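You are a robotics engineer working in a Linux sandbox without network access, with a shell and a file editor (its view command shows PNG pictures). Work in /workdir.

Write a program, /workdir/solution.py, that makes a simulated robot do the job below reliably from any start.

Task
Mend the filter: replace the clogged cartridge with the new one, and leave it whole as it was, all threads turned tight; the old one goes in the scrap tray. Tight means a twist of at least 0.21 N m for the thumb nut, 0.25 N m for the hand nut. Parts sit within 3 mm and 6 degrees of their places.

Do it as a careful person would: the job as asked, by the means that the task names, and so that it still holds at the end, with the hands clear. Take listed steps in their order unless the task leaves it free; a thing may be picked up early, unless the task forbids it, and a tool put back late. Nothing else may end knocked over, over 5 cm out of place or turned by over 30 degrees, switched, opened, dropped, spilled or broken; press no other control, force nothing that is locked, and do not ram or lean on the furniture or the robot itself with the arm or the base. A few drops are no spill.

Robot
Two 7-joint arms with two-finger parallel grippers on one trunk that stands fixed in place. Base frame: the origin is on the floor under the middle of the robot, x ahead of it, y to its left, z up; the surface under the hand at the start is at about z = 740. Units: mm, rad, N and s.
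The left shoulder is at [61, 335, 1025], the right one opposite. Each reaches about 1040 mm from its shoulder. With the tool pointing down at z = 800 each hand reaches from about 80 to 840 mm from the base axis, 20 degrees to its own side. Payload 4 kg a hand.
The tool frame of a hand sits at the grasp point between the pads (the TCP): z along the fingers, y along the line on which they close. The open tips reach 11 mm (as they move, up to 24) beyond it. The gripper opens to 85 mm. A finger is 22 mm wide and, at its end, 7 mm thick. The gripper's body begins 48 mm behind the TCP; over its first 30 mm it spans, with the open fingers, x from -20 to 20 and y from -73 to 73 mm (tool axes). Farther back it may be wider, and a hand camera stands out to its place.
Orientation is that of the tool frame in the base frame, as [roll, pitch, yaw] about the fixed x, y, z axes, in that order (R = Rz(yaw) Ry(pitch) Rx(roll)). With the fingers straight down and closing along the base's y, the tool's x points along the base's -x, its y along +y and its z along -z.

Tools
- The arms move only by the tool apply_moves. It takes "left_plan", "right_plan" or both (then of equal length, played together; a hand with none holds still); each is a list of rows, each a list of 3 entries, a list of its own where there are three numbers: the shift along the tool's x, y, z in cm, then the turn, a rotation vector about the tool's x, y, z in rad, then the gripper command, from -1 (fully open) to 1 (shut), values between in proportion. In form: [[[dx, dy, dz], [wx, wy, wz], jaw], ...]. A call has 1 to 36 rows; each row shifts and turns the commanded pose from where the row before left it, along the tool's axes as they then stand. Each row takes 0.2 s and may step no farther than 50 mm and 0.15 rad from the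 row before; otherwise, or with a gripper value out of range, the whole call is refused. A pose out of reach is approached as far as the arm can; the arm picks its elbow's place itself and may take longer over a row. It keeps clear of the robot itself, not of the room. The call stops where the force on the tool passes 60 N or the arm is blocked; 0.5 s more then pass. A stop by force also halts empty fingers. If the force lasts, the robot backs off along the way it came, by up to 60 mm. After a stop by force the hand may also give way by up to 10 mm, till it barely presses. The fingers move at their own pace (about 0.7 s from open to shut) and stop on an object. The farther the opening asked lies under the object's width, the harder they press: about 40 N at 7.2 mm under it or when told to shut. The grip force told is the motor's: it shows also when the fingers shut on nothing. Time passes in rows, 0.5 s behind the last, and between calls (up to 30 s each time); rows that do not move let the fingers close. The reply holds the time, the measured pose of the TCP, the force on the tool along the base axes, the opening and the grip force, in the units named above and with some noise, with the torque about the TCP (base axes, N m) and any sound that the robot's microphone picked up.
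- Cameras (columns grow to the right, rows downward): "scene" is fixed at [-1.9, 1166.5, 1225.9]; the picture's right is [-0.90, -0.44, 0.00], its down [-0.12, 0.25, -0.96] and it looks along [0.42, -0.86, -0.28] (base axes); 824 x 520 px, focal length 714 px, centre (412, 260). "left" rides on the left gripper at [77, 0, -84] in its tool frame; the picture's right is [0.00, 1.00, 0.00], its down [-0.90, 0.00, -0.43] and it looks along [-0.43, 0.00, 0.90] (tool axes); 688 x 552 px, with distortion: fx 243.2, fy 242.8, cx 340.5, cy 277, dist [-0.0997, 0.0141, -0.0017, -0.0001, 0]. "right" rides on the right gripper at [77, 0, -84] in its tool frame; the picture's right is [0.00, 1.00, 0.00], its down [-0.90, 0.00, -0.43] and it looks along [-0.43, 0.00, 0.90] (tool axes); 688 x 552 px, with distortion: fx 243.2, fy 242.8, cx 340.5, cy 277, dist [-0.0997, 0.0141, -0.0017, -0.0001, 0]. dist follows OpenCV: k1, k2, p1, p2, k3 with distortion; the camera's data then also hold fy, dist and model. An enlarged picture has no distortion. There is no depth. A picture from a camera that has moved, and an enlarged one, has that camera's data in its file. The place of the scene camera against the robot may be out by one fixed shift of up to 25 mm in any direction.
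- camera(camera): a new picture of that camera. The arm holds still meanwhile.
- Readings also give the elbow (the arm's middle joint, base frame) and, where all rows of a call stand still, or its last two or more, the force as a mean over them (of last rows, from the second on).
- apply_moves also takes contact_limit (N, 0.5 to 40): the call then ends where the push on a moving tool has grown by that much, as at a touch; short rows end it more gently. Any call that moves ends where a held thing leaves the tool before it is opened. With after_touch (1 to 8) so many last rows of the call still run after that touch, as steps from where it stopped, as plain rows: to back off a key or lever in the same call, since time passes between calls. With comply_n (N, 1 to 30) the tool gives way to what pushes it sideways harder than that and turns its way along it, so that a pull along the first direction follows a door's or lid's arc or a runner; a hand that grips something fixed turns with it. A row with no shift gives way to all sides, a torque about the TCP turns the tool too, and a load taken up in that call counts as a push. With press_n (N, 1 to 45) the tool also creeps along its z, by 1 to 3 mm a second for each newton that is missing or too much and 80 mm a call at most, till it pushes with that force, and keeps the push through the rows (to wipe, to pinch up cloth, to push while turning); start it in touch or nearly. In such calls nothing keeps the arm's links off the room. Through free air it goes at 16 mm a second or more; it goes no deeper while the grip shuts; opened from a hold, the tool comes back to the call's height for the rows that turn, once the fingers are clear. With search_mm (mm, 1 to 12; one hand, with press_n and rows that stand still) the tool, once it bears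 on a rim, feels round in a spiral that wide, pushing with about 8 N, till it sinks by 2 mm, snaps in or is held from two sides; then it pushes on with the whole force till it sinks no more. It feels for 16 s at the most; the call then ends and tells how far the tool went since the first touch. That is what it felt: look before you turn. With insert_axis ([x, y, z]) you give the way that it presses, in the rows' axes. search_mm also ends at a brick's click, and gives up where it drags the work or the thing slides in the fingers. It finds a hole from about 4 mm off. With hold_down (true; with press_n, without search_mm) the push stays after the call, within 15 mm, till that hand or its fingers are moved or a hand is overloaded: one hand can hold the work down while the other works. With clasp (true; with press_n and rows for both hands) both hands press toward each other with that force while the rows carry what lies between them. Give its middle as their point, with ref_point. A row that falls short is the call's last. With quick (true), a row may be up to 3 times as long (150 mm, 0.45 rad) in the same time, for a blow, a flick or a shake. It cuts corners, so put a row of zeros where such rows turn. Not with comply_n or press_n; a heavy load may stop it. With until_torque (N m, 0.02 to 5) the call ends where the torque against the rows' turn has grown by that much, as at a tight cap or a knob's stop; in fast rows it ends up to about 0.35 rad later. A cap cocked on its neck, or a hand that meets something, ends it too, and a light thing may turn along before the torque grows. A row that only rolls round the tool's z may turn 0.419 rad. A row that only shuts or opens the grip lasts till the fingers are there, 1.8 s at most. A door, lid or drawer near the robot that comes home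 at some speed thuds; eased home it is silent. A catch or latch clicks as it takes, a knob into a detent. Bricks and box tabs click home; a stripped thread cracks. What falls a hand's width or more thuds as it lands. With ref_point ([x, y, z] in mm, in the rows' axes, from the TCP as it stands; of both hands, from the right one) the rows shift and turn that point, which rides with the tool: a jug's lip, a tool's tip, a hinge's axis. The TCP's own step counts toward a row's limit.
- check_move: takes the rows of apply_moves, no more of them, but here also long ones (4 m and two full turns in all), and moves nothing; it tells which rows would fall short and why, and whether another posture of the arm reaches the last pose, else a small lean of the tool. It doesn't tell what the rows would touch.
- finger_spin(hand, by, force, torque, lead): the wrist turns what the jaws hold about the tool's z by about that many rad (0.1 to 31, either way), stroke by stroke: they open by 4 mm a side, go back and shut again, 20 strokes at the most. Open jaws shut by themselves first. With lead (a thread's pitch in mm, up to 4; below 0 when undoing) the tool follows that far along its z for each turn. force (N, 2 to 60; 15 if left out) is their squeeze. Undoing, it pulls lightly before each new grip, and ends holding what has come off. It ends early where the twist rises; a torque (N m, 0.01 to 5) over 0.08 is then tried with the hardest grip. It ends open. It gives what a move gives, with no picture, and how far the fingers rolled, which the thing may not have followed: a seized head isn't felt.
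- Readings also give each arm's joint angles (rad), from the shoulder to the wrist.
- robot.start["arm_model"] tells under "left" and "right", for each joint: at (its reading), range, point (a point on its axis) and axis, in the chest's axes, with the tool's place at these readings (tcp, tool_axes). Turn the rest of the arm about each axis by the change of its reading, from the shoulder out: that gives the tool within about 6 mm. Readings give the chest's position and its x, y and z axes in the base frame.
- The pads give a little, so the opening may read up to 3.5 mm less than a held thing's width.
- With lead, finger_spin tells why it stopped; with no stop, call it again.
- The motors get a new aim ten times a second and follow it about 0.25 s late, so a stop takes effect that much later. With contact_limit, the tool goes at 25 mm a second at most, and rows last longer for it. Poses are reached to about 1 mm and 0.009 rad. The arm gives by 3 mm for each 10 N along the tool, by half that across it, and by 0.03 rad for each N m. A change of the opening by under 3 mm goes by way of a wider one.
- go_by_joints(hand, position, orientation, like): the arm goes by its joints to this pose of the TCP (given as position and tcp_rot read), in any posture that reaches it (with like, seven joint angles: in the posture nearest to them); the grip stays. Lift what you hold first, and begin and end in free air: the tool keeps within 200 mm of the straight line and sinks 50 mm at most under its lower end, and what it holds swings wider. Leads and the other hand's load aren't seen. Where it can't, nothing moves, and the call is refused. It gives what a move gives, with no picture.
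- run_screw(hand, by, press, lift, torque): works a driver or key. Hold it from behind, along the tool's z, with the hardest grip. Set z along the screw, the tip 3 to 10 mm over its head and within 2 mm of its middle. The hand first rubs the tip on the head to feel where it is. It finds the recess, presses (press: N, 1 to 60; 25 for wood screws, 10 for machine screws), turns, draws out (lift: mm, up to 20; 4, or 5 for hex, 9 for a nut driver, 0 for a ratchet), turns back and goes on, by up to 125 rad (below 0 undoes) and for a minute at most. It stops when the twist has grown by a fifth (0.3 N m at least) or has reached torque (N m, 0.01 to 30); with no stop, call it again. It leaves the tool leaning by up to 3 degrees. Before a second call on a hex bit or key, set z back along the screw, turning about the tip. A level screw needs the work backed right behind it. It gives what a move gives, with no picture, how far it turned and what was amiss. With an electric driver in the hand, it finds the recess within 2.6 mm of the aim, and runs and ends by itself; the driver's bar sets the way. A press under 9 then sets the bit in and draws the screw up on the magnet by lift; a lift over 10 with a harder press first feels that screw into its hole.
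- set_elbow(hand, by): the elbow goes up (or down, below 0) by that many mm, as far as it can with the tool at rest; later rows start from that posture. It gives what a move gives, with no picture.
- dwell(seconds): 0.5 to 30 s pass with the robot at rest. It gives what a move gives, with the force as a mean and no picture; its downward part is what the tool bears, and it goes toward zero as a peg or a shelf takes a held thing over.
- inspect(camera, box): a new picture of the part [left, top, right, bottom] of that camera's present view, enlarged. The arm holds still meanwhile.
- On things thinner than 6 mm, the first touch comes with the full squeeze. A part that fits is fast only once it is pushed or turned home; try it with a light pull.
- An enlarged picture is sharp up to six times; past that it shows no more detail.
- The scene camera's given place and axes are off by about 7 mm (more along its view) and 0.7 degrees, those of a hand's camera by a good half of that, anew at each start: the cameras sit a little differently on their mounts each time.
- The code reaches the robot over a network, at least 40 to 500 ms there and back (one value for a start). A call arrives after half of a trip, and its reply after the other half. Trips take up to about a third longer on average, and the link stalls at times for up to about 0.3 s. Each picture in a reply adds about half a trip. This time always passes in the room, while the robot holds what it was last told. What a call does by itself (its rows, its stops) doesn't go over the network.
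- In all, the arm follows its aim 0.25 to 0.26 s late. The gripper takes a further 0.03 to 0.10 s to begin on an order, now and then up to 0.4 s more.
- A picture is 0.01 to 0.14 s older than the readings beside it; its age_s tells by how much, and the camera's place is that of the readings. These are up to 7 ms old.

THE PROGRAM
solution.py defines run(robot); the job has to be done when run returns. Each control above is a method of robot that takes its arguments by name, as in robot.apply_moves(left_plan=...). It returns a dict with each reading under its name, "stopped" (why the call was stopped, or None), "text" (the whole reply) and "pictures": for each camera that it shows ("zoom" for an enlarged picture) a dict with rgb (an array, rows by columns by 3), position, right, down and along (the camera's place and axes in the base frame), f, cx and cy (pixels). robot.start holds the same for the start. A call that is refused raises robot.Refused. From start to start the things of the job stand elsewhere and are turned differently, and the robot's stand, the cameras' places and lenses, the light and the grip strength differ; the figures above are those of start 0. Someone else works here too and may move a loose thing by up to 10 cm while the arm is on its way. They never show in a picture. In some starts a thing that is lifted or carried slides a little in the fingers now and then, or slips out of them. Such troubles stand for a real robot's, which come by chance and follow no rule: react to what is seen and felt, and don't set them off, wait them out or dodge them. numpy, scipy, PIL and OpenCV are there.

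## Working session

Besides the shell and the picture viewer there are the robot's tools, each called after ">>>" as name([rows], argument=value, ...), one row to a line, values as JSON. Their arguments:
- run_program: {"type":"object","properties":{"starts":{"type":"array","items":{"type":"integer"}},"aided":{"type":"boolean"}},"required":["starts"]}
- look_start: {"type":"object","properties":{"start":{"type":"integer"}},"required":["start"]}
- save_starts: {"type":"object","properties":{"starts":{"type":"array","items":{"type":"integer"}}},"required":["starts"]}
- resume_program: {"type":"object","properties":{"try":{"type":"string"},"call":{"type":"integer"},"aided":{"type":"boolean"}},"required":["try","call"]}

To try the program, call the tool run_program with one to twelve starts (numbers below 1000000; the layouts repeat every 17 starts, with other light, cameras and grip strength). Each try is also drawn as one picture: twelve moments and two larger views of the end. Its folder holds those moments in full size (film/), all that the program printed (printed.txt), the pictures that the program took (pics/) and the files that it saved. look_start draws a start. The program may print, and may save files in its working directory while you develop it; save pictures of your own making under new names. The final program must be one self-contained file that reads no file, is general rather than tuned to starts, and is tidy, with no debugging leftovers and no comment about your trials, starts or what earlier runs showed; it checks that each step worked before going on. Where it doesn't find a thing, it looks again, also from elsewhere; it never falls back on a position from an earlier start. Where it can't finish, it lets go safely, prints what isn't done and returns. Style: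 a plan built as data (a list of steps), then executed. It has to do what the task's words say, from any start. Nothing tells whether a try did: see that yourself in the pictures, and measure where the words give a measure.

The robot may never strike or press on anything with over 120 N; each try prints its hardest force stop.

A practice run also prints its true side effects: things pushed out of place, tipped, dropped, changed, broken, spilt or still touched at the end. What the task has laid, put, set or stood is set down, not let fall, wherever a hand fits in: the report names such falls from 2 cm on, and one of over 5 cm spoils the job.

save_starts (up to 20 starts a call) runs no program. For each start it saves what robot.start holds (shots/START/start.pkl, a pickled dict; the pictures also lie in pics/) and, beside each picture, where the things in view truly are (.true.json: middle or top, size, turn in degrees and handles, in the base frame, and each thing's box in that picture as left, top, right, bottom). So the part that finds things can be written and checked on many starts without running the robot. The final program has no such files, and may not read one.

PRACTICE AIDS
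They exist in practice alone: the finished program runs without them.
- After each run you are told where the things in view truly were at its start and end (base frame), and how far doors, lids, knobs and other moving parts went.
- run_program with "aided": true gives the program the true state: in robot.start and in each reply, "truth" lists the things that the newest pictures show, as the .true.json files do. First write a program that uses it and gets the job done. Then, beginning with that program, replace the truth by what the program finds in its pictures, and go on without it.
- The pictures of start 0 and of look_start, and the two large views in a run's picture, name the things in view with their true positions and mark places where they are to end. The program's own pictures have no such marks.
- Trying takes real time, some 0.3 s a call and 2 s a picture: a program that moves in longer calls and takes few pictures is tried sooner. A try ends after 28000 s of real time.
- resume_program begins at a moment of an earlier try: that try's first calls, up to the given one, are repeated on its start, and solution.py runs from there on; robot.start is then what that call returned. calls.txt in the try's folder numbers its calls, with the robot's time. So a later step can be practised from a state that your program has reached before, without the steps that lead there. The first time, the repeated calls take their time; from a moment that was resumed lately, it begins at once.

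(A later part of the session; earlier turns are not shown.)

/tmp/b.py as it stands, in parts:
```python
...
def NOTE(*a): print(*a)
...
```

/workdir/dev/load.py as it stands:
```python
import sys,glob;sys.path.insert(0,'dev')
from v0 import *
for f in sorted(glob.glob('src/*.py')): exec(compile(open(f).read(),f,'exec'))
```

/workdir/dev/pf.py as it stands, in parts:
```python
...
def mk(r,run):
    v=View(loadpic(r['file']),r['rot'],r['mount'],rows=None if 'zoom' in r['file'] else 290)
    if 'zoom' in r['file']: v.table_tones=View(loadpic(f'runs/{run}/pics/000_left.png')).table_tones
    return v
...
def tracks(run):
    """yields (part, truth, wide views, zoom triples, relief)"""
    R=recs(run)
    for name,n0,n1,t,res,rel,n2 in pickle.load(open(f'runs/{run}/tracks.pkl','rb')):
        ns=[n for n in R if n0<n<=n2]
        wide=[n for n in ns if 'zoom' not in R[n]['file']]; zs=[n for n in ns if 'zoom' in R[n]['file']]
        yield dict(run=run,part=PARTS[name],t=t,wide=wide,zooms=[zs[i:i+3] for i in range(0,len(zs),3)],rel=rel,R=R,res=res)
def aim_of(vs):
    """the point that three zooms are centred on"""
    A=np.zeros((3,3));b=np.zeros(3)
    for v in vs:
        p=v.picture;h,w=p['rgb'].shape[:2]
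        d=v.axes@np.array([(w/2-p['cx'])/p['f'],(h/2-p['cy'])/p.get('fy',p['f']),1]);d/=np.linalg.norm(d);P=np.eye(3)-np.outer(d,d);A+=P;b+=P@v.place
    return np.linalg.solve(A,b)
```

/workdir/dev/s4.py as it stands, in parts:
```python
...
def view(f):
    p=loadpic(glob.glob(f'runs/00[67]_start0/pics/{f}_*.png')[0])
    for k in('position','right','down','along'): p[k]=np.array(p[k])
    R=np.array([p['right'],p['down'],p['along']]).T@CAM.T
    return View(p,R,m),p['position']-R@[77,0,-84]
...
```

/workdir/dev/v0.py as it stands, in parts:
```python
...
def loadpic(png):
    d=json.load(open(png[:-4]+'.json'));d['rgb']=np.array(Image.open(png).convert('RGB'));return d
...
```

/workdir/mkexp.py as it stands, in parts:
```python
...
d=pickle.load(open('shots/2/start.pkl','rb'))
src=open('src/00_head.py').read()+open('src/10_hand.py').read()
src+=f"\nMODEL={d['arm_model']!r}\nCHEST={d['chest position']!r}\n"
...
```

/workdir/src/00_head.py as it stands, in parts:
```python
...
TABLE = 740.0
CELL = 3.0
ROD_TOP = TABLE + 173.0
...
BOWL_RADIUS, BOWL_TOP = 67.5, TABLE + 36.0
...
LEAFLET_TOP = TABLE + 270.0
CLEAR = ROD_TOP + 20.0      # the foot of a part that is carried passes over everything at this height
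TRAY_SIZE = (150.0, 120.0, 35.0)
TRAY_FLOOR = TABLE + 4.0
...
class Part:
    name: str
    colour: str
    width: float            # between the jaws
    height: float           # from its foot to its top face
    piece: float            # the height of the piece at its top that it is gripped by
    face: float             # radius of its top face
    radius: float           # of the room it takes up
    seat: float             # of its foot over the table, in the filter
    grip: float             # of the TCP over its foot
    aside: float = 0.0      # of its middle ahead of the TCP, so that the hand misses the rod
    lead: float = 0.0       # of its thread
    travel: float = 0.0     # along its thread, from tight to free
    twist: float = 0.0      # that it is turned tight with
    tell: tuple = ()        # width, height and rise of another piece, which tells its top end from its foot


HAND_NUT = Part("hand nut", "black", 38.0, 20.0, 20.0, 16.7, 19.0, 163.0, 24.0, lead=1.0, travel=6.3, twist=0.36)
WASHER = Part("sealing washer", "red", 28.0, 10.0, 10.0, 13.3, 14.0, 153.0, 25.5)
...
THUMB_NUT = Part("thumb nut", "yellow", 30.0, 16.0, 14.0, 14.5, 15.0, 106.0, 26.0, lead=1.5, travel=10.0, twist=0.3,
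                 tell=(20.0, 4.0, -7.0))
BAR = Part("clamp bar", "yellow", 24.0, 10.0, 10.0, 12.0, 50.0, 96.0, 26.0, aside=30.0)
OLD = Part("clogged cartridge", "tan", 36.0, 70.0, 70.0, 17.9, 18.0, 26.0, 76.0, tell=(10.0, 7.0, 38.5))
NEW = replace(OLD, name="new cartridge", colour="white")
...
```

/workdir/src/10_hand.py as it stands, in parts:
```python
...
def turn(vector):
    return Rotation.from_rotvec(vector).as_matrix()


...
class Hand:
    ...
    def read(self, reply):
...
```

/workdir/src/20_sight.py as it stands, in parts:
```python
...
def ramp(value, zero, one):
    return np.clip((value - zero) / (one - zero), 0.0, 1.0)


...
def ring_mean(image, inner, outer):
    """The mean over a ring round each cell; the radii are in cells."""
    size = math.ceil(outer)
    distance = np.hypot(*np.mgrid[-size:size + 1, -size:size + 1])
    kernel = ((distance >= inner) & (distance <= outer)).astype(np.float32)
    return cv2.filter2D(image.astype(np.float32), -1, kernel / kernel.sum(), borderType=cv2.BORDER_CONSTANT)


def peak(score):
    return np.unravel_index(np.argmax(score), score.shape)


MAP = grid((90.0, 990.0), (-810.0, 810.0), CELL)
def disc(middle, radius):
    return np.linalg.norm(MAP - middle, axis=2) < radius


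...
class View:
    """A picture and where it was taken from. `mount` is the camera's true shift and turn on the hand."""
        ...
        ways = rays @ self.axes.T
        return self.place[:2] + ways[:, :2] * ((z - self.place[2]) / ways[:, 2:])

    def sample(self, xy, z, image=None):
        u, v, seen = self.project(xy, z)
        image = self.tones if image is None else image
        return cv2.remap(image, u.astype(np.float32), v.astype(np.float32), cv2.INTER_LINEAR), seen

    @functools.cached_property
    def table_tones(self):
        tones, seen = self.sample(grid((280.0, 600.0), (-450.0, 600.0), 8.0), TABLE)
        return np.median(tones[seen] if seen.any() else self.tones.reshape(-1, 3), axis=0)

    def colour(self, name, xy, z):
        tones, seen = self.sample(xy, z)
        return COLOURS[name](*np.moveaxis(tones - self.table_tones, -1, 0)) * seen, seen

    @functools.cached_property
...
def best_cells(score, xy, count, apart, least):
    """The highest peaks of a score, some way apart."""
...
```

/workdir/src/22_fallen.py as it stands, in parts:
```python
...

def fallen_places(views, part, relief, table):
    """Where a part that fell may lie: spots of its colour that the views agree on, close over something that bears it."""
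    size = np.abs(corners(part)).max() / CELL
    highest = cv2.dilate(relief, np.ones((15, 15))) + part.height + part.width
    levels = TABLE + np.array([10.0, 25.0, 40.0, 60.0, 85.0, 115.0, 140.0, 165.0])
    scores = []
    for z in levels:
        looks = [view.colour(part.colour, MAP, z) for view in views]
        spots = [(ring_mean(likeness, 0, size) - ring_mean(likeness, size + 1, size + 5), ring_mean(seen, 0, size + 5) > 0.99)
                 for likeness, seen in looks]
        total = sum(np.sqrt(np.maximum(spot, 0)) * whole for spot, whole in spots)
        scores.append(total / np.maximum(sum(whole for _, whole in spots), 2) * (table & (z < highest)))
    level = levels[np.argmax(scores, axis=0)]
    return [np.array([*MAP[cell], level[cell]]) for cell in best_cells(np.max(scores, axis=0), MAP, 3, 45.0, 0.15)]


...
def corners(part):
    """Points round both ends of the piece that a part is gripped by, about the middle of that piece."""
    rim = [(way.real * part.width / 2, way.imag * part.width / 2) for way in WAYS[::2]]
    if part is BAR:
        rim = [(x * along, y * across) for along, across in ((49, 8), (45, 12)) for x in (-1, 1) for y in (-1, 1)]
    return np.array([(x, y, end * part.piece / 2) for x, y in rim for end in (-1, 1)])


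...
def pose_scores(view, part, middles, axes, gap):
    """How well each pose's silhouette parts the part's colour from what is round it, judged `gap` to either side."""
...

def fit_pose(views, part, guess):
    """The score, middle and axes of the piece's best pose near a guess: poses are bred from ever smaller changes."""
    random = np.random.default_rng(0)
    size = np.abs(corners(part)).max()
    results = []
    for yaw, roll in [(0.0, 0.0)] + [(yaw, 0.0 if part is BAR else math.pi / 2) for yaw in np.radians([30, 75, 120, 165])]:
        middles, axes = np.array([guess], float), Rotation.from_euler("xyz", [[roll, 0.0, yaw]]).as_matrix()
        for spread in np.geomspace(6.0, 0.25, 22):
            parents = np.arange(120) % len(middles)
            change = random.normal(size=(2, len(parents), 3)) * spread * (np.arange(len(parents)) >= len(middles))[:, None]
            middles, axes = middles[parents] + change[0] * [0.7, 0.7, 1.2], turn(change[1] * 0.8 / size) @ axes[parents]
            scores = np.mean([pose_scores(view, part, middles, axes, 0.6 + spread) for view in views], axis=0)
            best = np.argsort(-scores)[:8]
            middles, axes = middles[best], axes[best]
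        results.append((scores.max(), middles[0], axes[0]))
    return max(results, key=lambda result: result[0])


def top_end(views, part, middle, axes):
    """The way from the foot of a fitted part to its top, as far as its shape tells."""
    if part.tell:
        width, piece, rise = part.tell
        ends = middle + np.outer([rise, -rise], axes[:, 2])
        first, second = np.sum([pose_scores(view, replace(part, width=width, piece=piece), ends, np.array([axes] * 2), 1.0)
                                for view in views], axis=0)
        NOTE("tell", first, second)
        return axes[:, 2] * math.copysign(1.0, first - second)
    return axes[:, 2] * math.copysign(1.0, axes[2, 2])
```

```bash
cd /workdir && python3 - <<'E'
import re
p='src/00_head.py'; s=open(p).read()
s=s.replace("""CLEAR = ROD_TOP + 20.0      # the foot of a part that is carried passes over everything at this height
""","""GAP = 20.0                  # under a part that is carried
CLEAR = ROD_TOP + GAP       # the foot of a part that is carried passes over everything at this height
""")
s=s.replace("""    tell: tuple = ()        # width, height and rise of another piece, which tells its top end from its foot
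""","""    free: float = CLEAR     # the height of its foot from which it can leave the filter sideways
    mark: float = 0.0       # radius of a ring that only its underside shows
    tell: tuple = ()        # width, height and rise of another piece, which tells its top end from its foot
""")
s=s.replace("lead=1.0, travel=6.3, twist=0.36)","lead=1.0, travel=6.3, twist=0.36,\n                mark=4.5)")
s=s.replace("                 tell=(20.0, 4.0, -7.0))","                 mark=10.0, tell=(20.0, 4.0, -7.0))")
s=s.replace("26.0, 76.0, tell=(10.0, 7.0, 38.5))","26.0, 76.0, free=BOWL_TOP + 25.0,\n           tell=(10.0, 7.0, 38.5))")
open(p,'w').write(s)

p='src/20_sight.py'; s=open(p).read()
s=s.replace('''def peak(score):''','''def grown(image, margin):
    """The highest value within a margin round each cell of the map."""
    size = 2 * round(margin / CELL) + 1
    return cv2.dilate(image.astype(np.float32), cv2.getStructuringElement(cv2.MORPH_ELLIPSE, (size, size)))


def peak(score):''')
open(p,'w').write(s)

p='src/22_fallen.py'; s=open(p).read()
a=s.index('def fallen_places'); b=s.index('@functools.cache\ndef corners')
s=s[:a]+'''def newly_covered(views, relief, bare):
    """The cells of the table that were free and that the views now show covered, though nothing known stands there."""
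    seen = sum(view.seen for view in views)
    covered = sum(view.seen & ~view.bare for view in views)
    return bare & (seen >= 2) & (covered >= 0.75 * seen) & (grown(relief, 9.0) <= TABLE)


def fallen_places(views, part, relief, covered):
    """Where a part that fell may lie: spots of its colour where the table is newly covered, or at the known things."""
    size = np.abs(corners(part)).max() / CELL
    highest = grown(relief, 21.0) + part.height + part.width
    levels = TABLE + np.array([10.0, 25.0, 40.0, 60.0, 85.0, 115.0, 140.0, 165.0])
    scores = []
    for z in levels:
        looks = [view.colour(part.colour, MAP, z) for view in views]
        spots = [(ring_mean(likeness, 0, size) - ring_mean(likeness, size + 1, size + 5), ring_mean(seen, 0, size + 5) > 0.99)
                 for likeness, seen in looks]
        total = sum(np.sqrt(np.maximum(spot, 0)) * whole for spot, whole in spots)
        scores.append(total / np.maximum(sum(whole for _, whole in spots), 2) * (z < highest))
    level = levels[np.argmax(scores, axis=0)]
    fresh = ramp(ring_mean(covered, 0, size), 0.0, 0.5)
    score = np.max(scores, axis=0) * np.maximum(fresh, 0.5 * (grown(relief, 30.0) > TABLE)) + 0.2 * fresh
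    return [np.array([*MAP[cell], level[cell]]) for cell in best_cells(score, MAP, 4, 45.0, 0.08)]


'''+s[b:]
open(p,'w').write(s)
E
cat > /tmp/t1.py <<'E'
exec(open('dev/pf.py').read())
ims=[]
for s in (0,1,3,5,9,11):
    run=f'019_start{s}'
    for T in tracks(run):
        R=T['R']; first=sorted(R)[:4]
        bare=functools.reduce(np.logical_or,[mk(R[n],run).bare for n in first]+[View(loadpic(f'runs/{run}/pics/000_{c}.png')).bare for c in ('left','right')])
        t0={t['name']:t for t in json.load(open(f'shots/{s}/pics/000_scene.true.json'))['things']+json.load(open(f'shots/{s}/pics/000_left.true.json'))['things']}
        bare|=disc(t0['new cartridge']['centre'][:2],45)
        rel=T['rel'][0].copy(); rel[rel>=LEAFLET_TOP]=TABLE
        vs=[mk(R[n],run) for n in T['wide'][:3]]
        cov=newly_covered(vs,rel,bare)
        g=fallen_places(vs,T['part'],rel,cov)
        print(run,T['part'].name,T['t'],[ (x-T['t'][0]).round() for x in g])
        im=np.dstack([bare*90,bare*90+(rel>TABLE)*120,bare*90]).astype(np.uint8); im[cov]=(255,255,0)
        c=((T['t'][0][:2]-MAP[0,0])/CELL).astype(int); cv2.circle(im,(int(c[1]),int(c[0])),18,(255,0,0),1)
        ims.append(im[:250,130:][::-1,::-1])
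while len(ims)%4: ims.append(ims[0]*0)
Image.fromarray(np.vstack([np.hstack(ims[i:i+4]) for i in range(0,len(ims),4)])).resize((1230,int(len(ims)/4*187))).save('/tmp/m.png')
E
python3 /tmp/t1.py
```

```text
019_start0 new cartridge (array([441., 442., 758.]), 90) [array([-15.,  -1.,   7.]), array([312.,  29.,   7.]), array([336.,  68.,  -8.]), array([-3., 44., -8.])]
019_start0 new cartridge (array([ 367., -150.,  778.]), 0) [array([14., 15., 22.]), array([-22., -12.,  47.]), array([ 23., 243., -28.]), array([116., 246., -28.])]
019_start0 new cartridge (array([ 367., -150.,  778.]), 0) [array([128., 171., -13.]), array([  2., -24.,   2.]), array([155., 135., -28.]), array([-10.,  21.,  47.])]
019_start0 hand nut (array([648., 359., 759.]), 87) [array([ 3., -2., -9.]), array([-264., -506.,   -9.]), array([-282., -548.,   -9.]), array([-213., -473.,   -9.])]
019_start0 hand nut (array([648., 359., 759.]), 87) [array([ 3., -5., -9.]), array([-261., -503.,   -9.]), array([-267., -548.,   -9.]), array([  18., -347.,   21.])]
019_start0 hand nut (array([648., 359., 759.]), 87) [array([ 3., -5., -9.]), array([-261., -506.,   -9.]), array([-267., -551.,   -9.]), array([  24., -353.,    6.])]
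019_start1 new cartridge (array([602., 315., 758.]), 90) [array([ 1., 12., -8.]), array([-35., -15.,  42.]), array([ 7., 57., 42.]), array([-278., -102.,   -8.])]
019_start1 new cartridge (array([602., 315., 758.]), 90) [array([-11.,   3.,   7.]), array([ -8., -42.,  22.]), array([-5., 48., 42.]), array([-275., -105.,   -8.])]
019_start1 new cartridge (array([602., 315., 758.]), 90) [array([-11.,   3.,   7.]), array([ -8., -42.,  22.]), array([-8., 48., 42.]), array([-221.,  -36.,   -8.])]
019_start1 hand nut (array([567.,  49., 750.]), 0) [array([ 3., -1.,  0.]), array([ 36., 224.,  15.]), array([ 12., 281.,   0.]), array([ 36., 332.,  15.])]
019_start1 hand nut (array([412.,  13., 750.]), 180) [array([ 2., -1.,  0.]), array([185., 257.,  15.]), array([167., 314.,   0.]), array([182., 359.,  30.])]
019_start1 hand nut (array([512., 470., 750.]), 180) [array([1., 1., 0.]), array([  -2., -515.,   30.]), array([  91., -101.,    0.]), array([   1., -605.,    0.])]
019_start1 hand nut (array([512., 470., 750.]), 180) [array([ 1., -2.,  0.]), array([  88., -200.,   15.]), array([  67., -143.,    0.]), array([ 91., -92.,  15.])]
019_start1 hand nut (array([512., 470., 750.]), 180) [array([ 1., -2.,  0.]), array([  88., -200.,   15.]), array([  67., -143.,    0.]), array([ 91., -95.,  15.])]
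019_start3 new cartridge (array([356.,  51., 758.]), 90) [array([-11.,   0.,   7.]), array([  7., -42.,  -8.]), array([-14.,  45.,  -8.]), array([-17.,  90.,  -8.])]
019_start3 new cartridge (array([356.,  51., 758.]), 90) [array([316., 153.,  -8.]), array([364., 135.,  22.]), array([271., 162.,  -8.]), array([ 97., 222.,  -8.])]
019_start3 new cartridge (array([343., 693., 778.]), 0) [array([ 320., -483.,  -13.]), array([-16.,  12.,  47.]), array([ 353., -516.,  -28.]), array([ 395., -555.,  -28.])]
019_start3 hand nut (array([512., 116., 750.]), 180) [array([ 4., -2.,  0.]), array([-323., -392.,   15.]), array([-323., -518.,   15.]), array([-323., -437.,   15.])]
019_start3 hand nut (array([334., 574., 759.]), 90) [array([ 2., -1., -9.]), array([14., 98., 21.]), array([ 404., -367.,   -9.]), array([  47., -289.,   41.])]
019_start3 hand nut (array([334., 574., 759.]), 90) [array([-148., -850.,    6.]), array([-148., -964.,    6.]), array([-148., -895.,    6.]), array([-142., -676.,   21.])]
019_start3 hand nut (array([334., 574., 759.]), 90) [array([-148., -850.,    6.]), array([-148., -970.,    6.]), array([-148., -895.,    6.]), array([-142., -688.,   21.])]
019_start5 new cartridge (array([587., 447., 758.]), 90) [array([-17.,   6.,  -8.]), array([ 1., 48., -8.]), array([-23., -39.,  67.]), array([ -68., -399.,   -8.])]
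019_start5 new cartridge (array([630., 292., 778.]), 0) [array([-15.,   5.,  22.]), array([-159., -610.,  -13.]), array([-174., -565.,    2.]), array([-138., -652.,  -28.])]
019_start5 new cartridge (array([630., 292., 778.]), 0) [array([ 12.,  23., -13.]), array([-18., -13.,  47.]), array([ -63., -313.,  -13.]), array([-48., -91., -28.])]
019_start5 new cartridge (array([630., 292., 778.]), 0) [array([ 12.,  20., -13.]), array([ -63., -313.,  -13.]), array([-24.,  -7.,  47.]), array([-51., -94., -28.])]
019_start5 hand nut (array([911., 774.,  19.]), 90) [array([-275., -495.,  731.]), array([-263., -450.,  731.]), array([-326., -693.,  861.]), array([-281., -681.,  761.])]
019_start5 hand nut (array([911., 774.,  19.]), 90) [array([-278., -495.,  731.]), array([-254., -456.,  731.]), array([-251., -603.,  746.]), array([-329., -687.,  861.])]
019_start5 hand nut (array([911., 774.,  19.]), 90) [array([-284., -504.,  746.]), array([-251., -471.,  731.]), array([-254., -588.,  731.]), array([-329., -687.,  861.])]
019_start9 new cartridge (array([489., 410., 758.]), 90) [array([-9., 10.,  7.]), array([   9., -398.,   42.]), array([33., 28., -8.]), array([-45., -17.,  67.])]
019_start9 new cartridge (array([375., 318., 778.]), 0) [array([-18.,   6.,  22.]), array([  78., -396.,  -28.]), array([ 126., -324.,   22.]), array([  15., -120.,  -28.])]
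019_start9 new cartridge (array([375., 318., 778.]), 0) [array([  9., -12., -13.]), array([-18.,  24.,  47.]), array([ -45., -183.,  -28.]), array([ 150., -300.,   22.])]
019_start9 new cartridge (array([375., 318., 778.]), 0) [array([ 12., -12., -13.]), array([-15.,  24.,  47.]), array([ 150., -297.,   22.]), array([ -45., -186.,  -28.])]
019_start9 hand nut (array([499., 223., 750.]), 0) [array([ 2., -1.,  0.]), array([-112.,   89.,    0.]), array([ -31., -514.,   15.]), array([ -76., -520.,   15.])]
019_start9 hand nut (array([ 625., 1163.,   10.]), 180) [array([-241., -866.,  770.]), array([   -7., -1004.,   755.]), array([ -10., -926.,  770.]), array([  -7., -797.,  770.])]
019_start9 hand nut (array([ 625., 1163.,   10.]), 180) [array([-235., -854.,  740.]), array([ -181., -1265.,   740.]), array([ -106., -1355.,   740.]), array([ -238., -1475.,   740.])]
019_start9 hand nut (array([ 625., 1163.,   10.]), 180) [array([-235., -854.,  740.]), array([ -193., -1268.,   740.]), array([ -244., -1454.,   755.]), array([ -262., -1346.,   740.])]
019_start11 new cartridge (array([618., 320., 758.]), 90) [array([6., 7., 7.]), array([-21., -29.,  42.]), array([-21.,  43.,  -8.]), array([-153., -287.,   -8.])]
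019_start11 new cartridge (array([383., 287., 758.]), 90) [array([-14.,   4.,   7.]), array([  28., -104.,   -8.]), array([ -56., -131.,   -8.]), array([ -5., -41.,  22.])]
019_start11 new cartridge (array([383., 287., 758.]), 90) [array([-17.,   7.,  -8.]), array([379., 304.,   7.]), array([ -2., -41.,  67.]), array([397., 346.,  -8.])]
019_start11 new cartridge (array([383., 287., 758.]), 90) [array([-17.,   7.,  -8.]), array([376., 304.,   7.]), array([ -2., -38.,  67.]), array([400., 346.,  -8.])]
019_start11 hand nut (array([510., 207., 750.]), 0) [array([3., 0., 0.]), array([-105.,   87.,    0.]), array([240., 411.,  30.]), array([-318., -609.,   15.])]
019_start11 hand nut (array([482., 160., 759.]), 90) [array([-2., -1.,  6.]), array([-92.,  92.,  -9.]), array([-74., 134.,  -9.]), array([-299.,  -28.,    6.])]
019_start11 hand nut (array([543., 230., 750.]), 0) [array([3., 1., 0.]), array([-138.,   67.,    0.]), array([-141.,   22.,    0.]), array([174., 358.,  30.])]
019_start11 hand nut (array([543., 230., 750.]), 0) [array([-6., 13., 15.]), array([-150.,   97.,    0.]), array([-132.,   55.,    0.]), array([ 21., -23.,   0.])]
019_start11 hand nut (array([543., 230., 750.]), 0) [array([-6., 13., 15.]), array([-150.,   97.,    0.]), array([-132.,   55.,    0.]), array([ 21., -23.,   0.])]
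```

View /tmp/m.png

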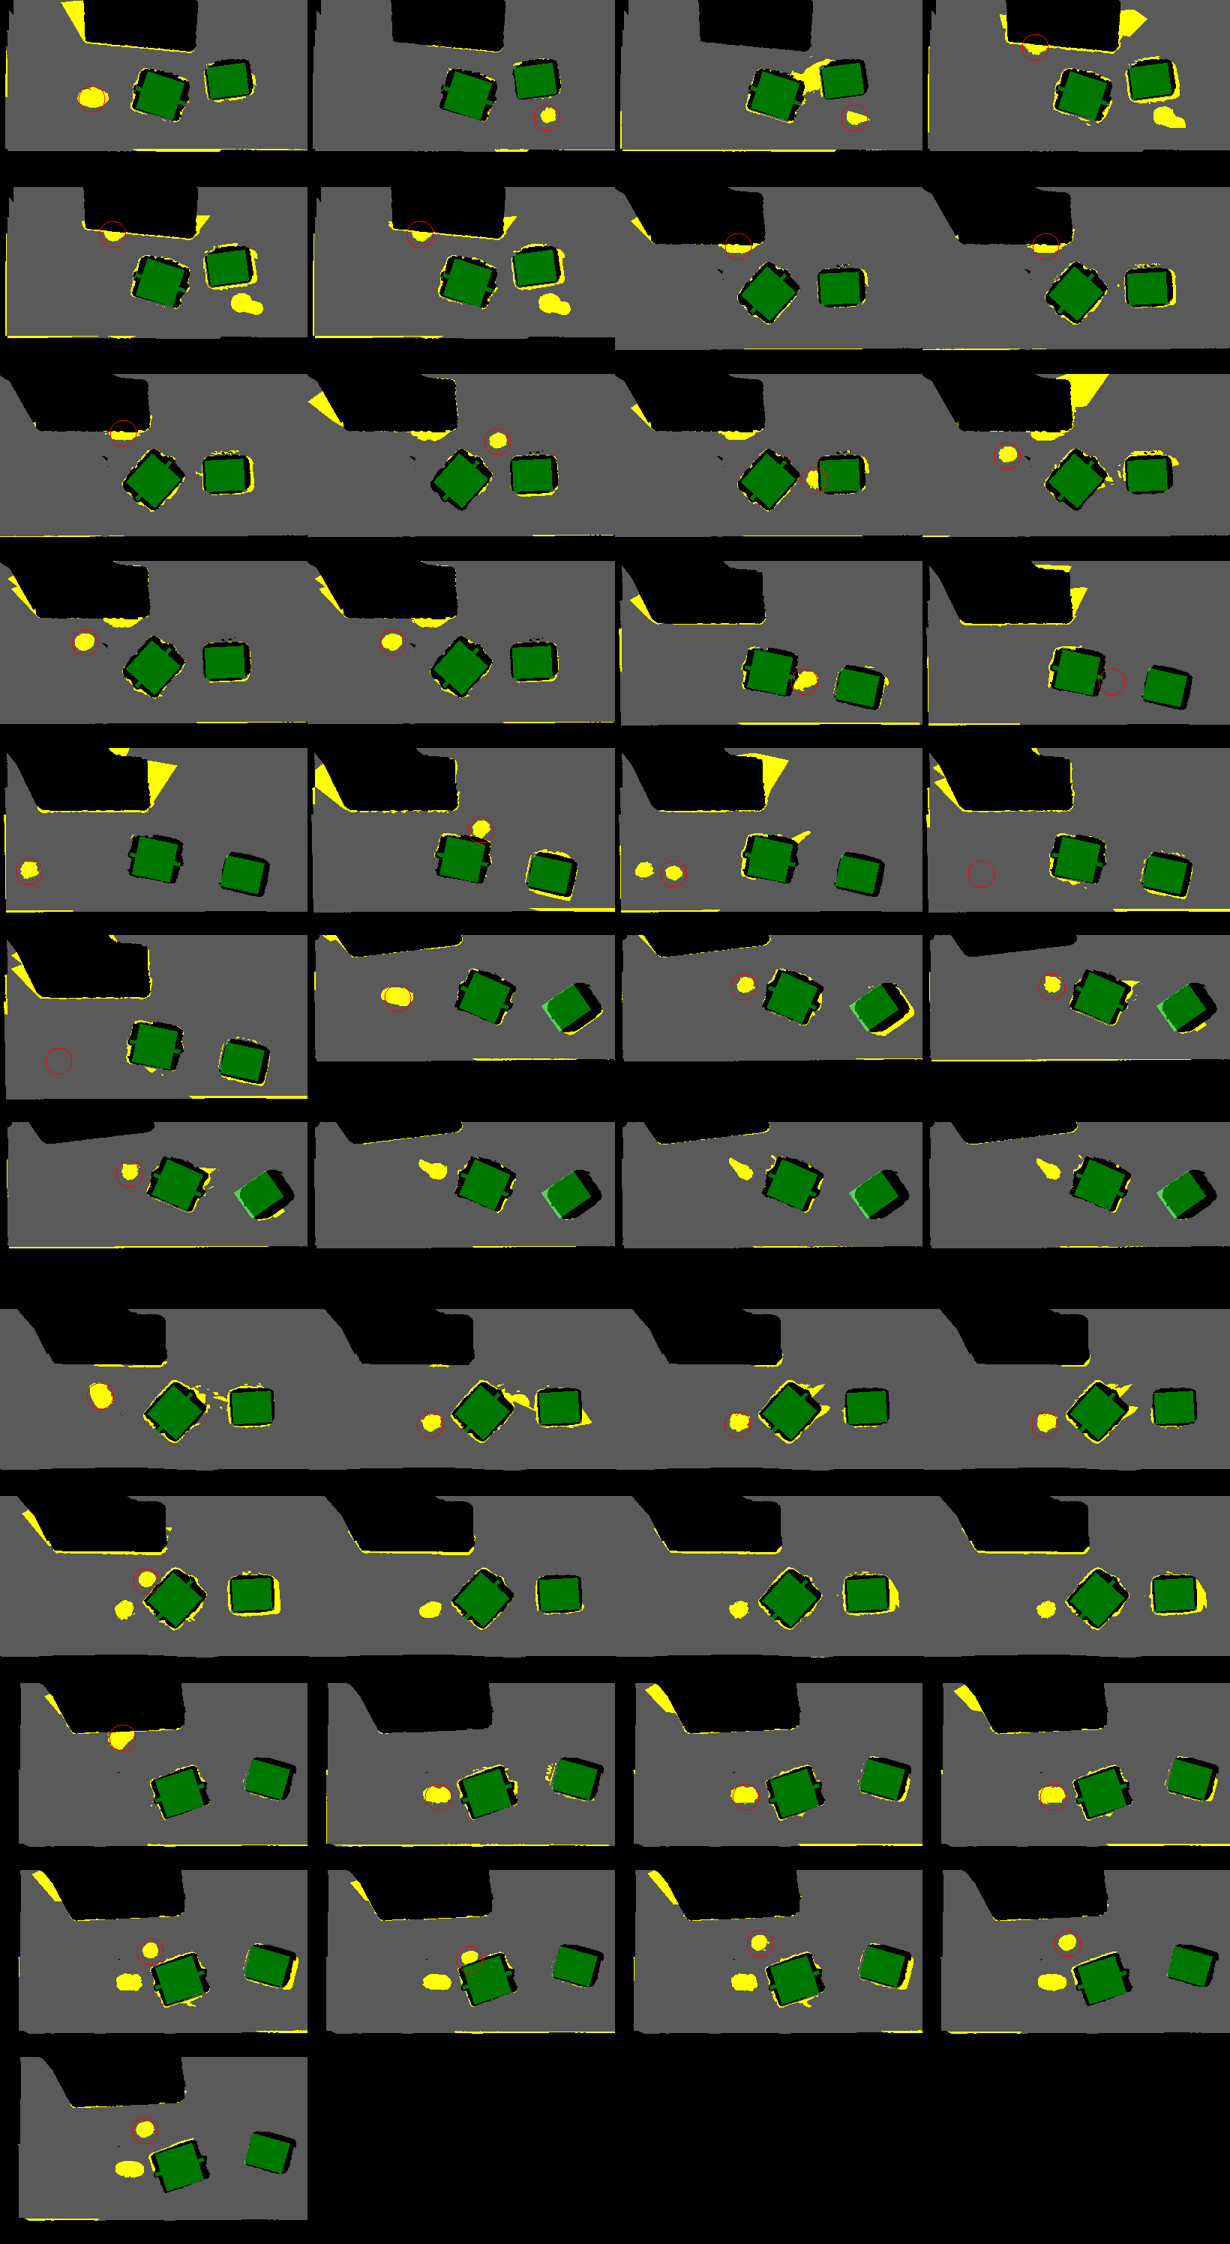

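```bash
cd /workdir && python3 - <<'E'
p='src/22_fallen.py'; s=open(p).read()
a=s.index("    fresh = ramp("); b=s.index('@functools.cache\ndef corners')
s=s[:a]+'''    within, round_it = ring_mean(covered, 0, size + 2), ring_mean(covered, size + 5, size + 10)
    likely = np.maximum(ramp(within, 0.0, 0.4), 0.5 * (grown(relief, 30.0) > TABLE))
    score = likely * np.max(scores, axis=0) + 0.5 * (within - round_it)
    return [np.array([*MAP[cell], level[cell]]) for cell in best_cells(score, MAP, 4, 55.0, 0.08)]


'''+s[b:]
a=s.index("def fit_pose"); b=s.index('def top_end')
s=s[:a]+'''def breed_pose(views, part, middle, axes, resting):
    """The score, middle and axes of the best pose near a given one. A resting pose only slides and spins."""
    random = np.random.default_rng(0)
    loose = float(not resting)
    freedom = np.array([[[0.7, 0.7, 1.2 * loose]], [np.array([loose, loose, 1.0]) * 0.8 / np.abs(corners(part)).max()]])
    middles, axes = np.array([middle], float), np.array([axes])
    for spread in np.geomspace(6.0, 0.25, 22):
        parents = np.arange(120) % len(middles)
        change = random.normal(size=(2, len(parents), 3)) * spread * freedom * (np.arange(len(parents)) >= len(middles))[:, None]
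        middles, axes = middles[parents] + change[0], turn(change[1]) @ axes[parents]
        scores = np.mean([pose_scores(view, part, middles, axes, 0.6 + spread) for view in views], axis=0)
        best = np.argsort(-scores)[:8]
        middles, axes = middles[best], axes[best]
    return scores.max() - 0.05 * loose, middles[0], axes[0]


def fit_pose(views, part, guess, floor):
    """The score, middle and axes of the part's piece near a guess: standing or lying on a floor, or leaning somehow."""
    standing = (0.0, part.height - part.piece / 2)
    lying = standing if part is BAR else (math.pi / 2, part.radius)
    starts = [(Rotation.from_euler("xyz", [roll, 0.0, math.radians(yaw)]).as_matrix(), floor + rest)
              for yaw, (roll, rest) in ((0, standing), (30, lying), (75, lying), (120, lying), (165, lying))]
    resting = max((breed_pose(views, part, [*guess[:2], z], axes, True) for axes, z in starts), key=lambda fit: fit[0])
    leaning = [breed_pose(views, part, *start, False) for start in [resting[1:]] + [(guess, axes) for axes, _ in starts]]
    NOTE("   poses", round(resting[0], 2), [round(fit[0], 2) for fit in leaning])
    return max([resting, *leaning], key=lambda fit: fit[0])


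'''+s[b:]
open(p,'w').write(s)
E
echo 'NOTE=lambda *a:None' >> dev/load.py
cat > /tmp/t2.py <<'E'
exec(open('dev/pf.py').read())
from multiprocessing import Pool
def one(s):
    out=[];run=f'019_start{s}';done=set()
    for T in tracks(run):
        R=T['R']; first=sorted(R)[:4]
        key=tuple(T['t'][0])
        if key in done or key[2]<700: continue
        done.add(key)
        bare=functools.reduce(np.logical_or,[mk(R[n],run).bare for n in first]+[View(loadpic(f'runs/{run}/pics/000_{c}.png')).bare for c in ('left','right')])
        t0={t['name']:t for t in json.load(open(f'shots/{s}/pics/000_scene.true.json'))['things']+json.load(open(f'shots/{s}/pics/000_left.true.json'))['things']}
        bare|=disc(t0['new cartridge']['centre'][:2],45)
        rel=T['rel'][0].copy(); rel[rel>=LEAFLET_TOP]=TABLE
        vs=[mk(R[n],run) for n in T['wide'][:3]]
        g=fallen_places(vs,T['part'],rel,newly_covered(vs,rel,bare))
        out.append(f"{run} {T['part'].name} {T['t']} {[(x-T['t'][0]).round() for x in g[:2]]}")
        for z in T['zooms']:
            if len(z)<3: continue
            zs=[mk(R[n],run) for n in z]; aim=aim_of(zs); d=np.linalg.norm(aim[:2]-T['t'][0][:2])
            if d<35:
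                guess=min(g,key=lambda x:np.linalg.norm(x[:2]-T['t'][0][:2]))
                if np.linalg.norm(guess[:2]-T['t'][0][:2])>40: guess=aim
                L=[];globals()['NOTE']=lambda *a:L.append(a)
                t=time.time();sc,m,a=fit_pose(zs,T['part'],guess,TABLE)
                out.append(f"     score {sc:.2f} err {m-T['t'][0]} tilt {np.degrees(np.arccos(abs(a[2,2]))):.0f} {L[0][1]:.2f} {np.array(L[0][2])} {time.time()-t:.1f}s"); break
    return out
for o in Pool(6).map(one,(0,1,3,5,9,11)): print('\n'.join(o))
E
nproc; OMP_NUM_THREADS=1 python3 /tmp/t2.py
```

```text
2
019_start0 new cartridge (array([441., 442., 758.]), 90) [array([3., 2., 7.]), array([327.,  47.,  -8.])]
     score 0.74 err [-0.01 -2.95  0.  ] tilt 90 0.74 [0.7  0.43 0.7  0.44 0.7  0.69] 17.0s
019_start0 new cartridge (array([ 367., -150.,  778.]), 0) [array([20.,  6., 47.]), array([ 23., 243., -28.])]
019_start0 hand nut (array([648., 359., 759.]), 87) [array([-3., -5.,  6.]), array([-264., -503.,   -9.])]
     score 0.63 err [ 0.61 -0.31 -3.1 ] tilt 89 0.61 [0.63 0.41 0.63 0.63 0.39 0.63] 14.1s
019_start1 new cartridge (array([602., 315., 758.]), 90) [array([-8.,  6.,  7.]), array([19., 54., 42.])]
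     score 0.74 err [-0.13  4.9   0.  ] tilt 90 0.74 [0.68 0.47 0.71 0.7  0.7  0.71] 19.0s
019_start1 hand nut (array([567.,  49., 750.]), 0) [array([ 3., -1.,  0.]), array([ 33., 233.,   0.])]
     score 0.76 err [ 0.01  0.85 -2.78] tilt 3 0.73 [0.76 0.75 0.74 0.75 0.75 0.72] 12.5s
019_start1 hand nut (array([412.,  13., 750.]), 180) [array([2., 2., 0.]), array([185., 260.,  15.])]
     score 0.70 err [0.13 0.34 0.  ] tilt nan 0.70 [0.62 0.55 0.53 0.56 0.53 0.53] 11.3s
019_start1 hand nut (array([512., 470., 750.]), 180) [array([1., 1., 0.]), array([  -5., -521.,   30.])]
     score 0.81 err [-0.76  0.82  0.  ] tilt 0 0.81 [0.77 0.78 0.78 0.78 0.78 0.56] 6.4s
019_start3 new cartridge (array([356.,  51., 758.]), 90) [array([-5.,  0.,  7.]), array([  4., 219.,  -8.])]
019_start3 new cartridge (array([343., 693., 778.]), 0) [array([ 329., -495.,  -28.]), array([ 2., 15., 47.])]
     score 0.89 err [-0.67  1.29 -3.  ] tilt 0 0.89 [0.86 0.35 0.31 0.27 0.24 0.25] 17.3s
019_start3 hand nut (array([512., 116., 750.]), 180) [array([ 4., -2.,  0.]), array([-323., -398.,   15.])]
     score 0.75 err [ 0.54  0.09 -2.  ] tilt 4 0.72 [0.75 0.75 0.75 0.68 0.75 0.6 ] 13.0s
019_start3 hand nut (array([334., 574., 759.]), 90) [array([ 2., -1., -9.]), array([ 17., 107.,   6.])]
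     score 0.76 err [-0.67  0.73 -2.36] tilt 88 0.75 [0.76 0.31 0.75 0.76 0.76 0.76] 9.2s
019_start5 new cartridge (array([587., 447., 758.]), 90) [array([-8., 21., -8.]), array([-20., -33.,  67.])]
     score 0.71 err [0.4  3.16 0.  ] tilt 90 0.71 [0.66 0.41 0.67 0.29 0.66 0.66] 16.8s
019_start5 new cartridge (array([630., 292., 778.]), 0) [array([-15.,   2.,  22.]), array([-165., -580.,    2.])]
019_start9 new cartridge (array([489., 410., 758.]), 90) [array([ 0., -2.,  7.]), array([   9., -395.,   42.])]
     score 0.73 err [-2.83 -2.17  0.  ] tilt 90 0.73 [0.69 0.39 0.51 0.68 0.69 0.68] 18.1s
019_start9 new cartridge (array([375., 318., 778.]), 0) [array([-15.,   6.,  22.]), array([  78., -396.,  -28.])]
019_start9 hand nut (array([499., 223., 750.]), 0) [array([ 2., -1.,  0.]), array([-115.,   89.,    0.])]
     score 0.77 err [ 0.7  -0.6  -2.65] tilt 4 0.70 [0.77 0.77 0.63 0.72 0.77 0.77] 13.4s
019_start11 new cartridge (array([618., 320., 758.]), 90) [array([3., 7., 7.]), array([-24., -41.,  67.])]
     score 0.65 err [-1.29  3.86  0.  ] tilt 90 0.65 [0.6  0.4  0.61 0.6  0.38 0.6 ] 17.5s
019_start11 new cartridge (array([383., 287., 758.]), 90) [array([1., 4., 7.]), array([  31., -110.,   -8.])]
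019_start11 hand nut (array([510., 207., 750.]), 0) [array([3., 0., 0.]), array([-114.,   63.,    0.])]
     score 0.72 err [0.97 1.17 0.  ] tilt 0 0.72 [0.69 0.7  0.7  0.7  0.7  0.7 ] 13.7s
019_start11 hand nut (array([482., 160., 759.]), 90) [array([ 4.,  2., -9.]), array([-92., 101.,  -9.])]
     score 0.68 err [0.19 0.19 0.  ] tilt 90 0.68 [0.67 0.32 0.67 0.67 0.67 0.55] 7.4s
019_start11 hand nut (array([543., 230., 750.]), 0) [array([3., 1., 0.]), array([-147.,   40.,    0.])]
     score 0.70 err [0.7  0.71 0.  ] tilt 0 0.70 [0.67 0.63 0.67 0.67 0.67 0.67] 6.0s/tmp/t2.py:25: RuntimeWarning: invalid value encountered in arccos
  out.append(f"     score {sc:.2f} err {m-T['t'][0]} tilt {np.degrees(np.arccos(abs(a[2,2]))):.0f} {L[0][1]:.2f} {np.array(L[0][2])} {time.time()-t:.1f}s"); break
```

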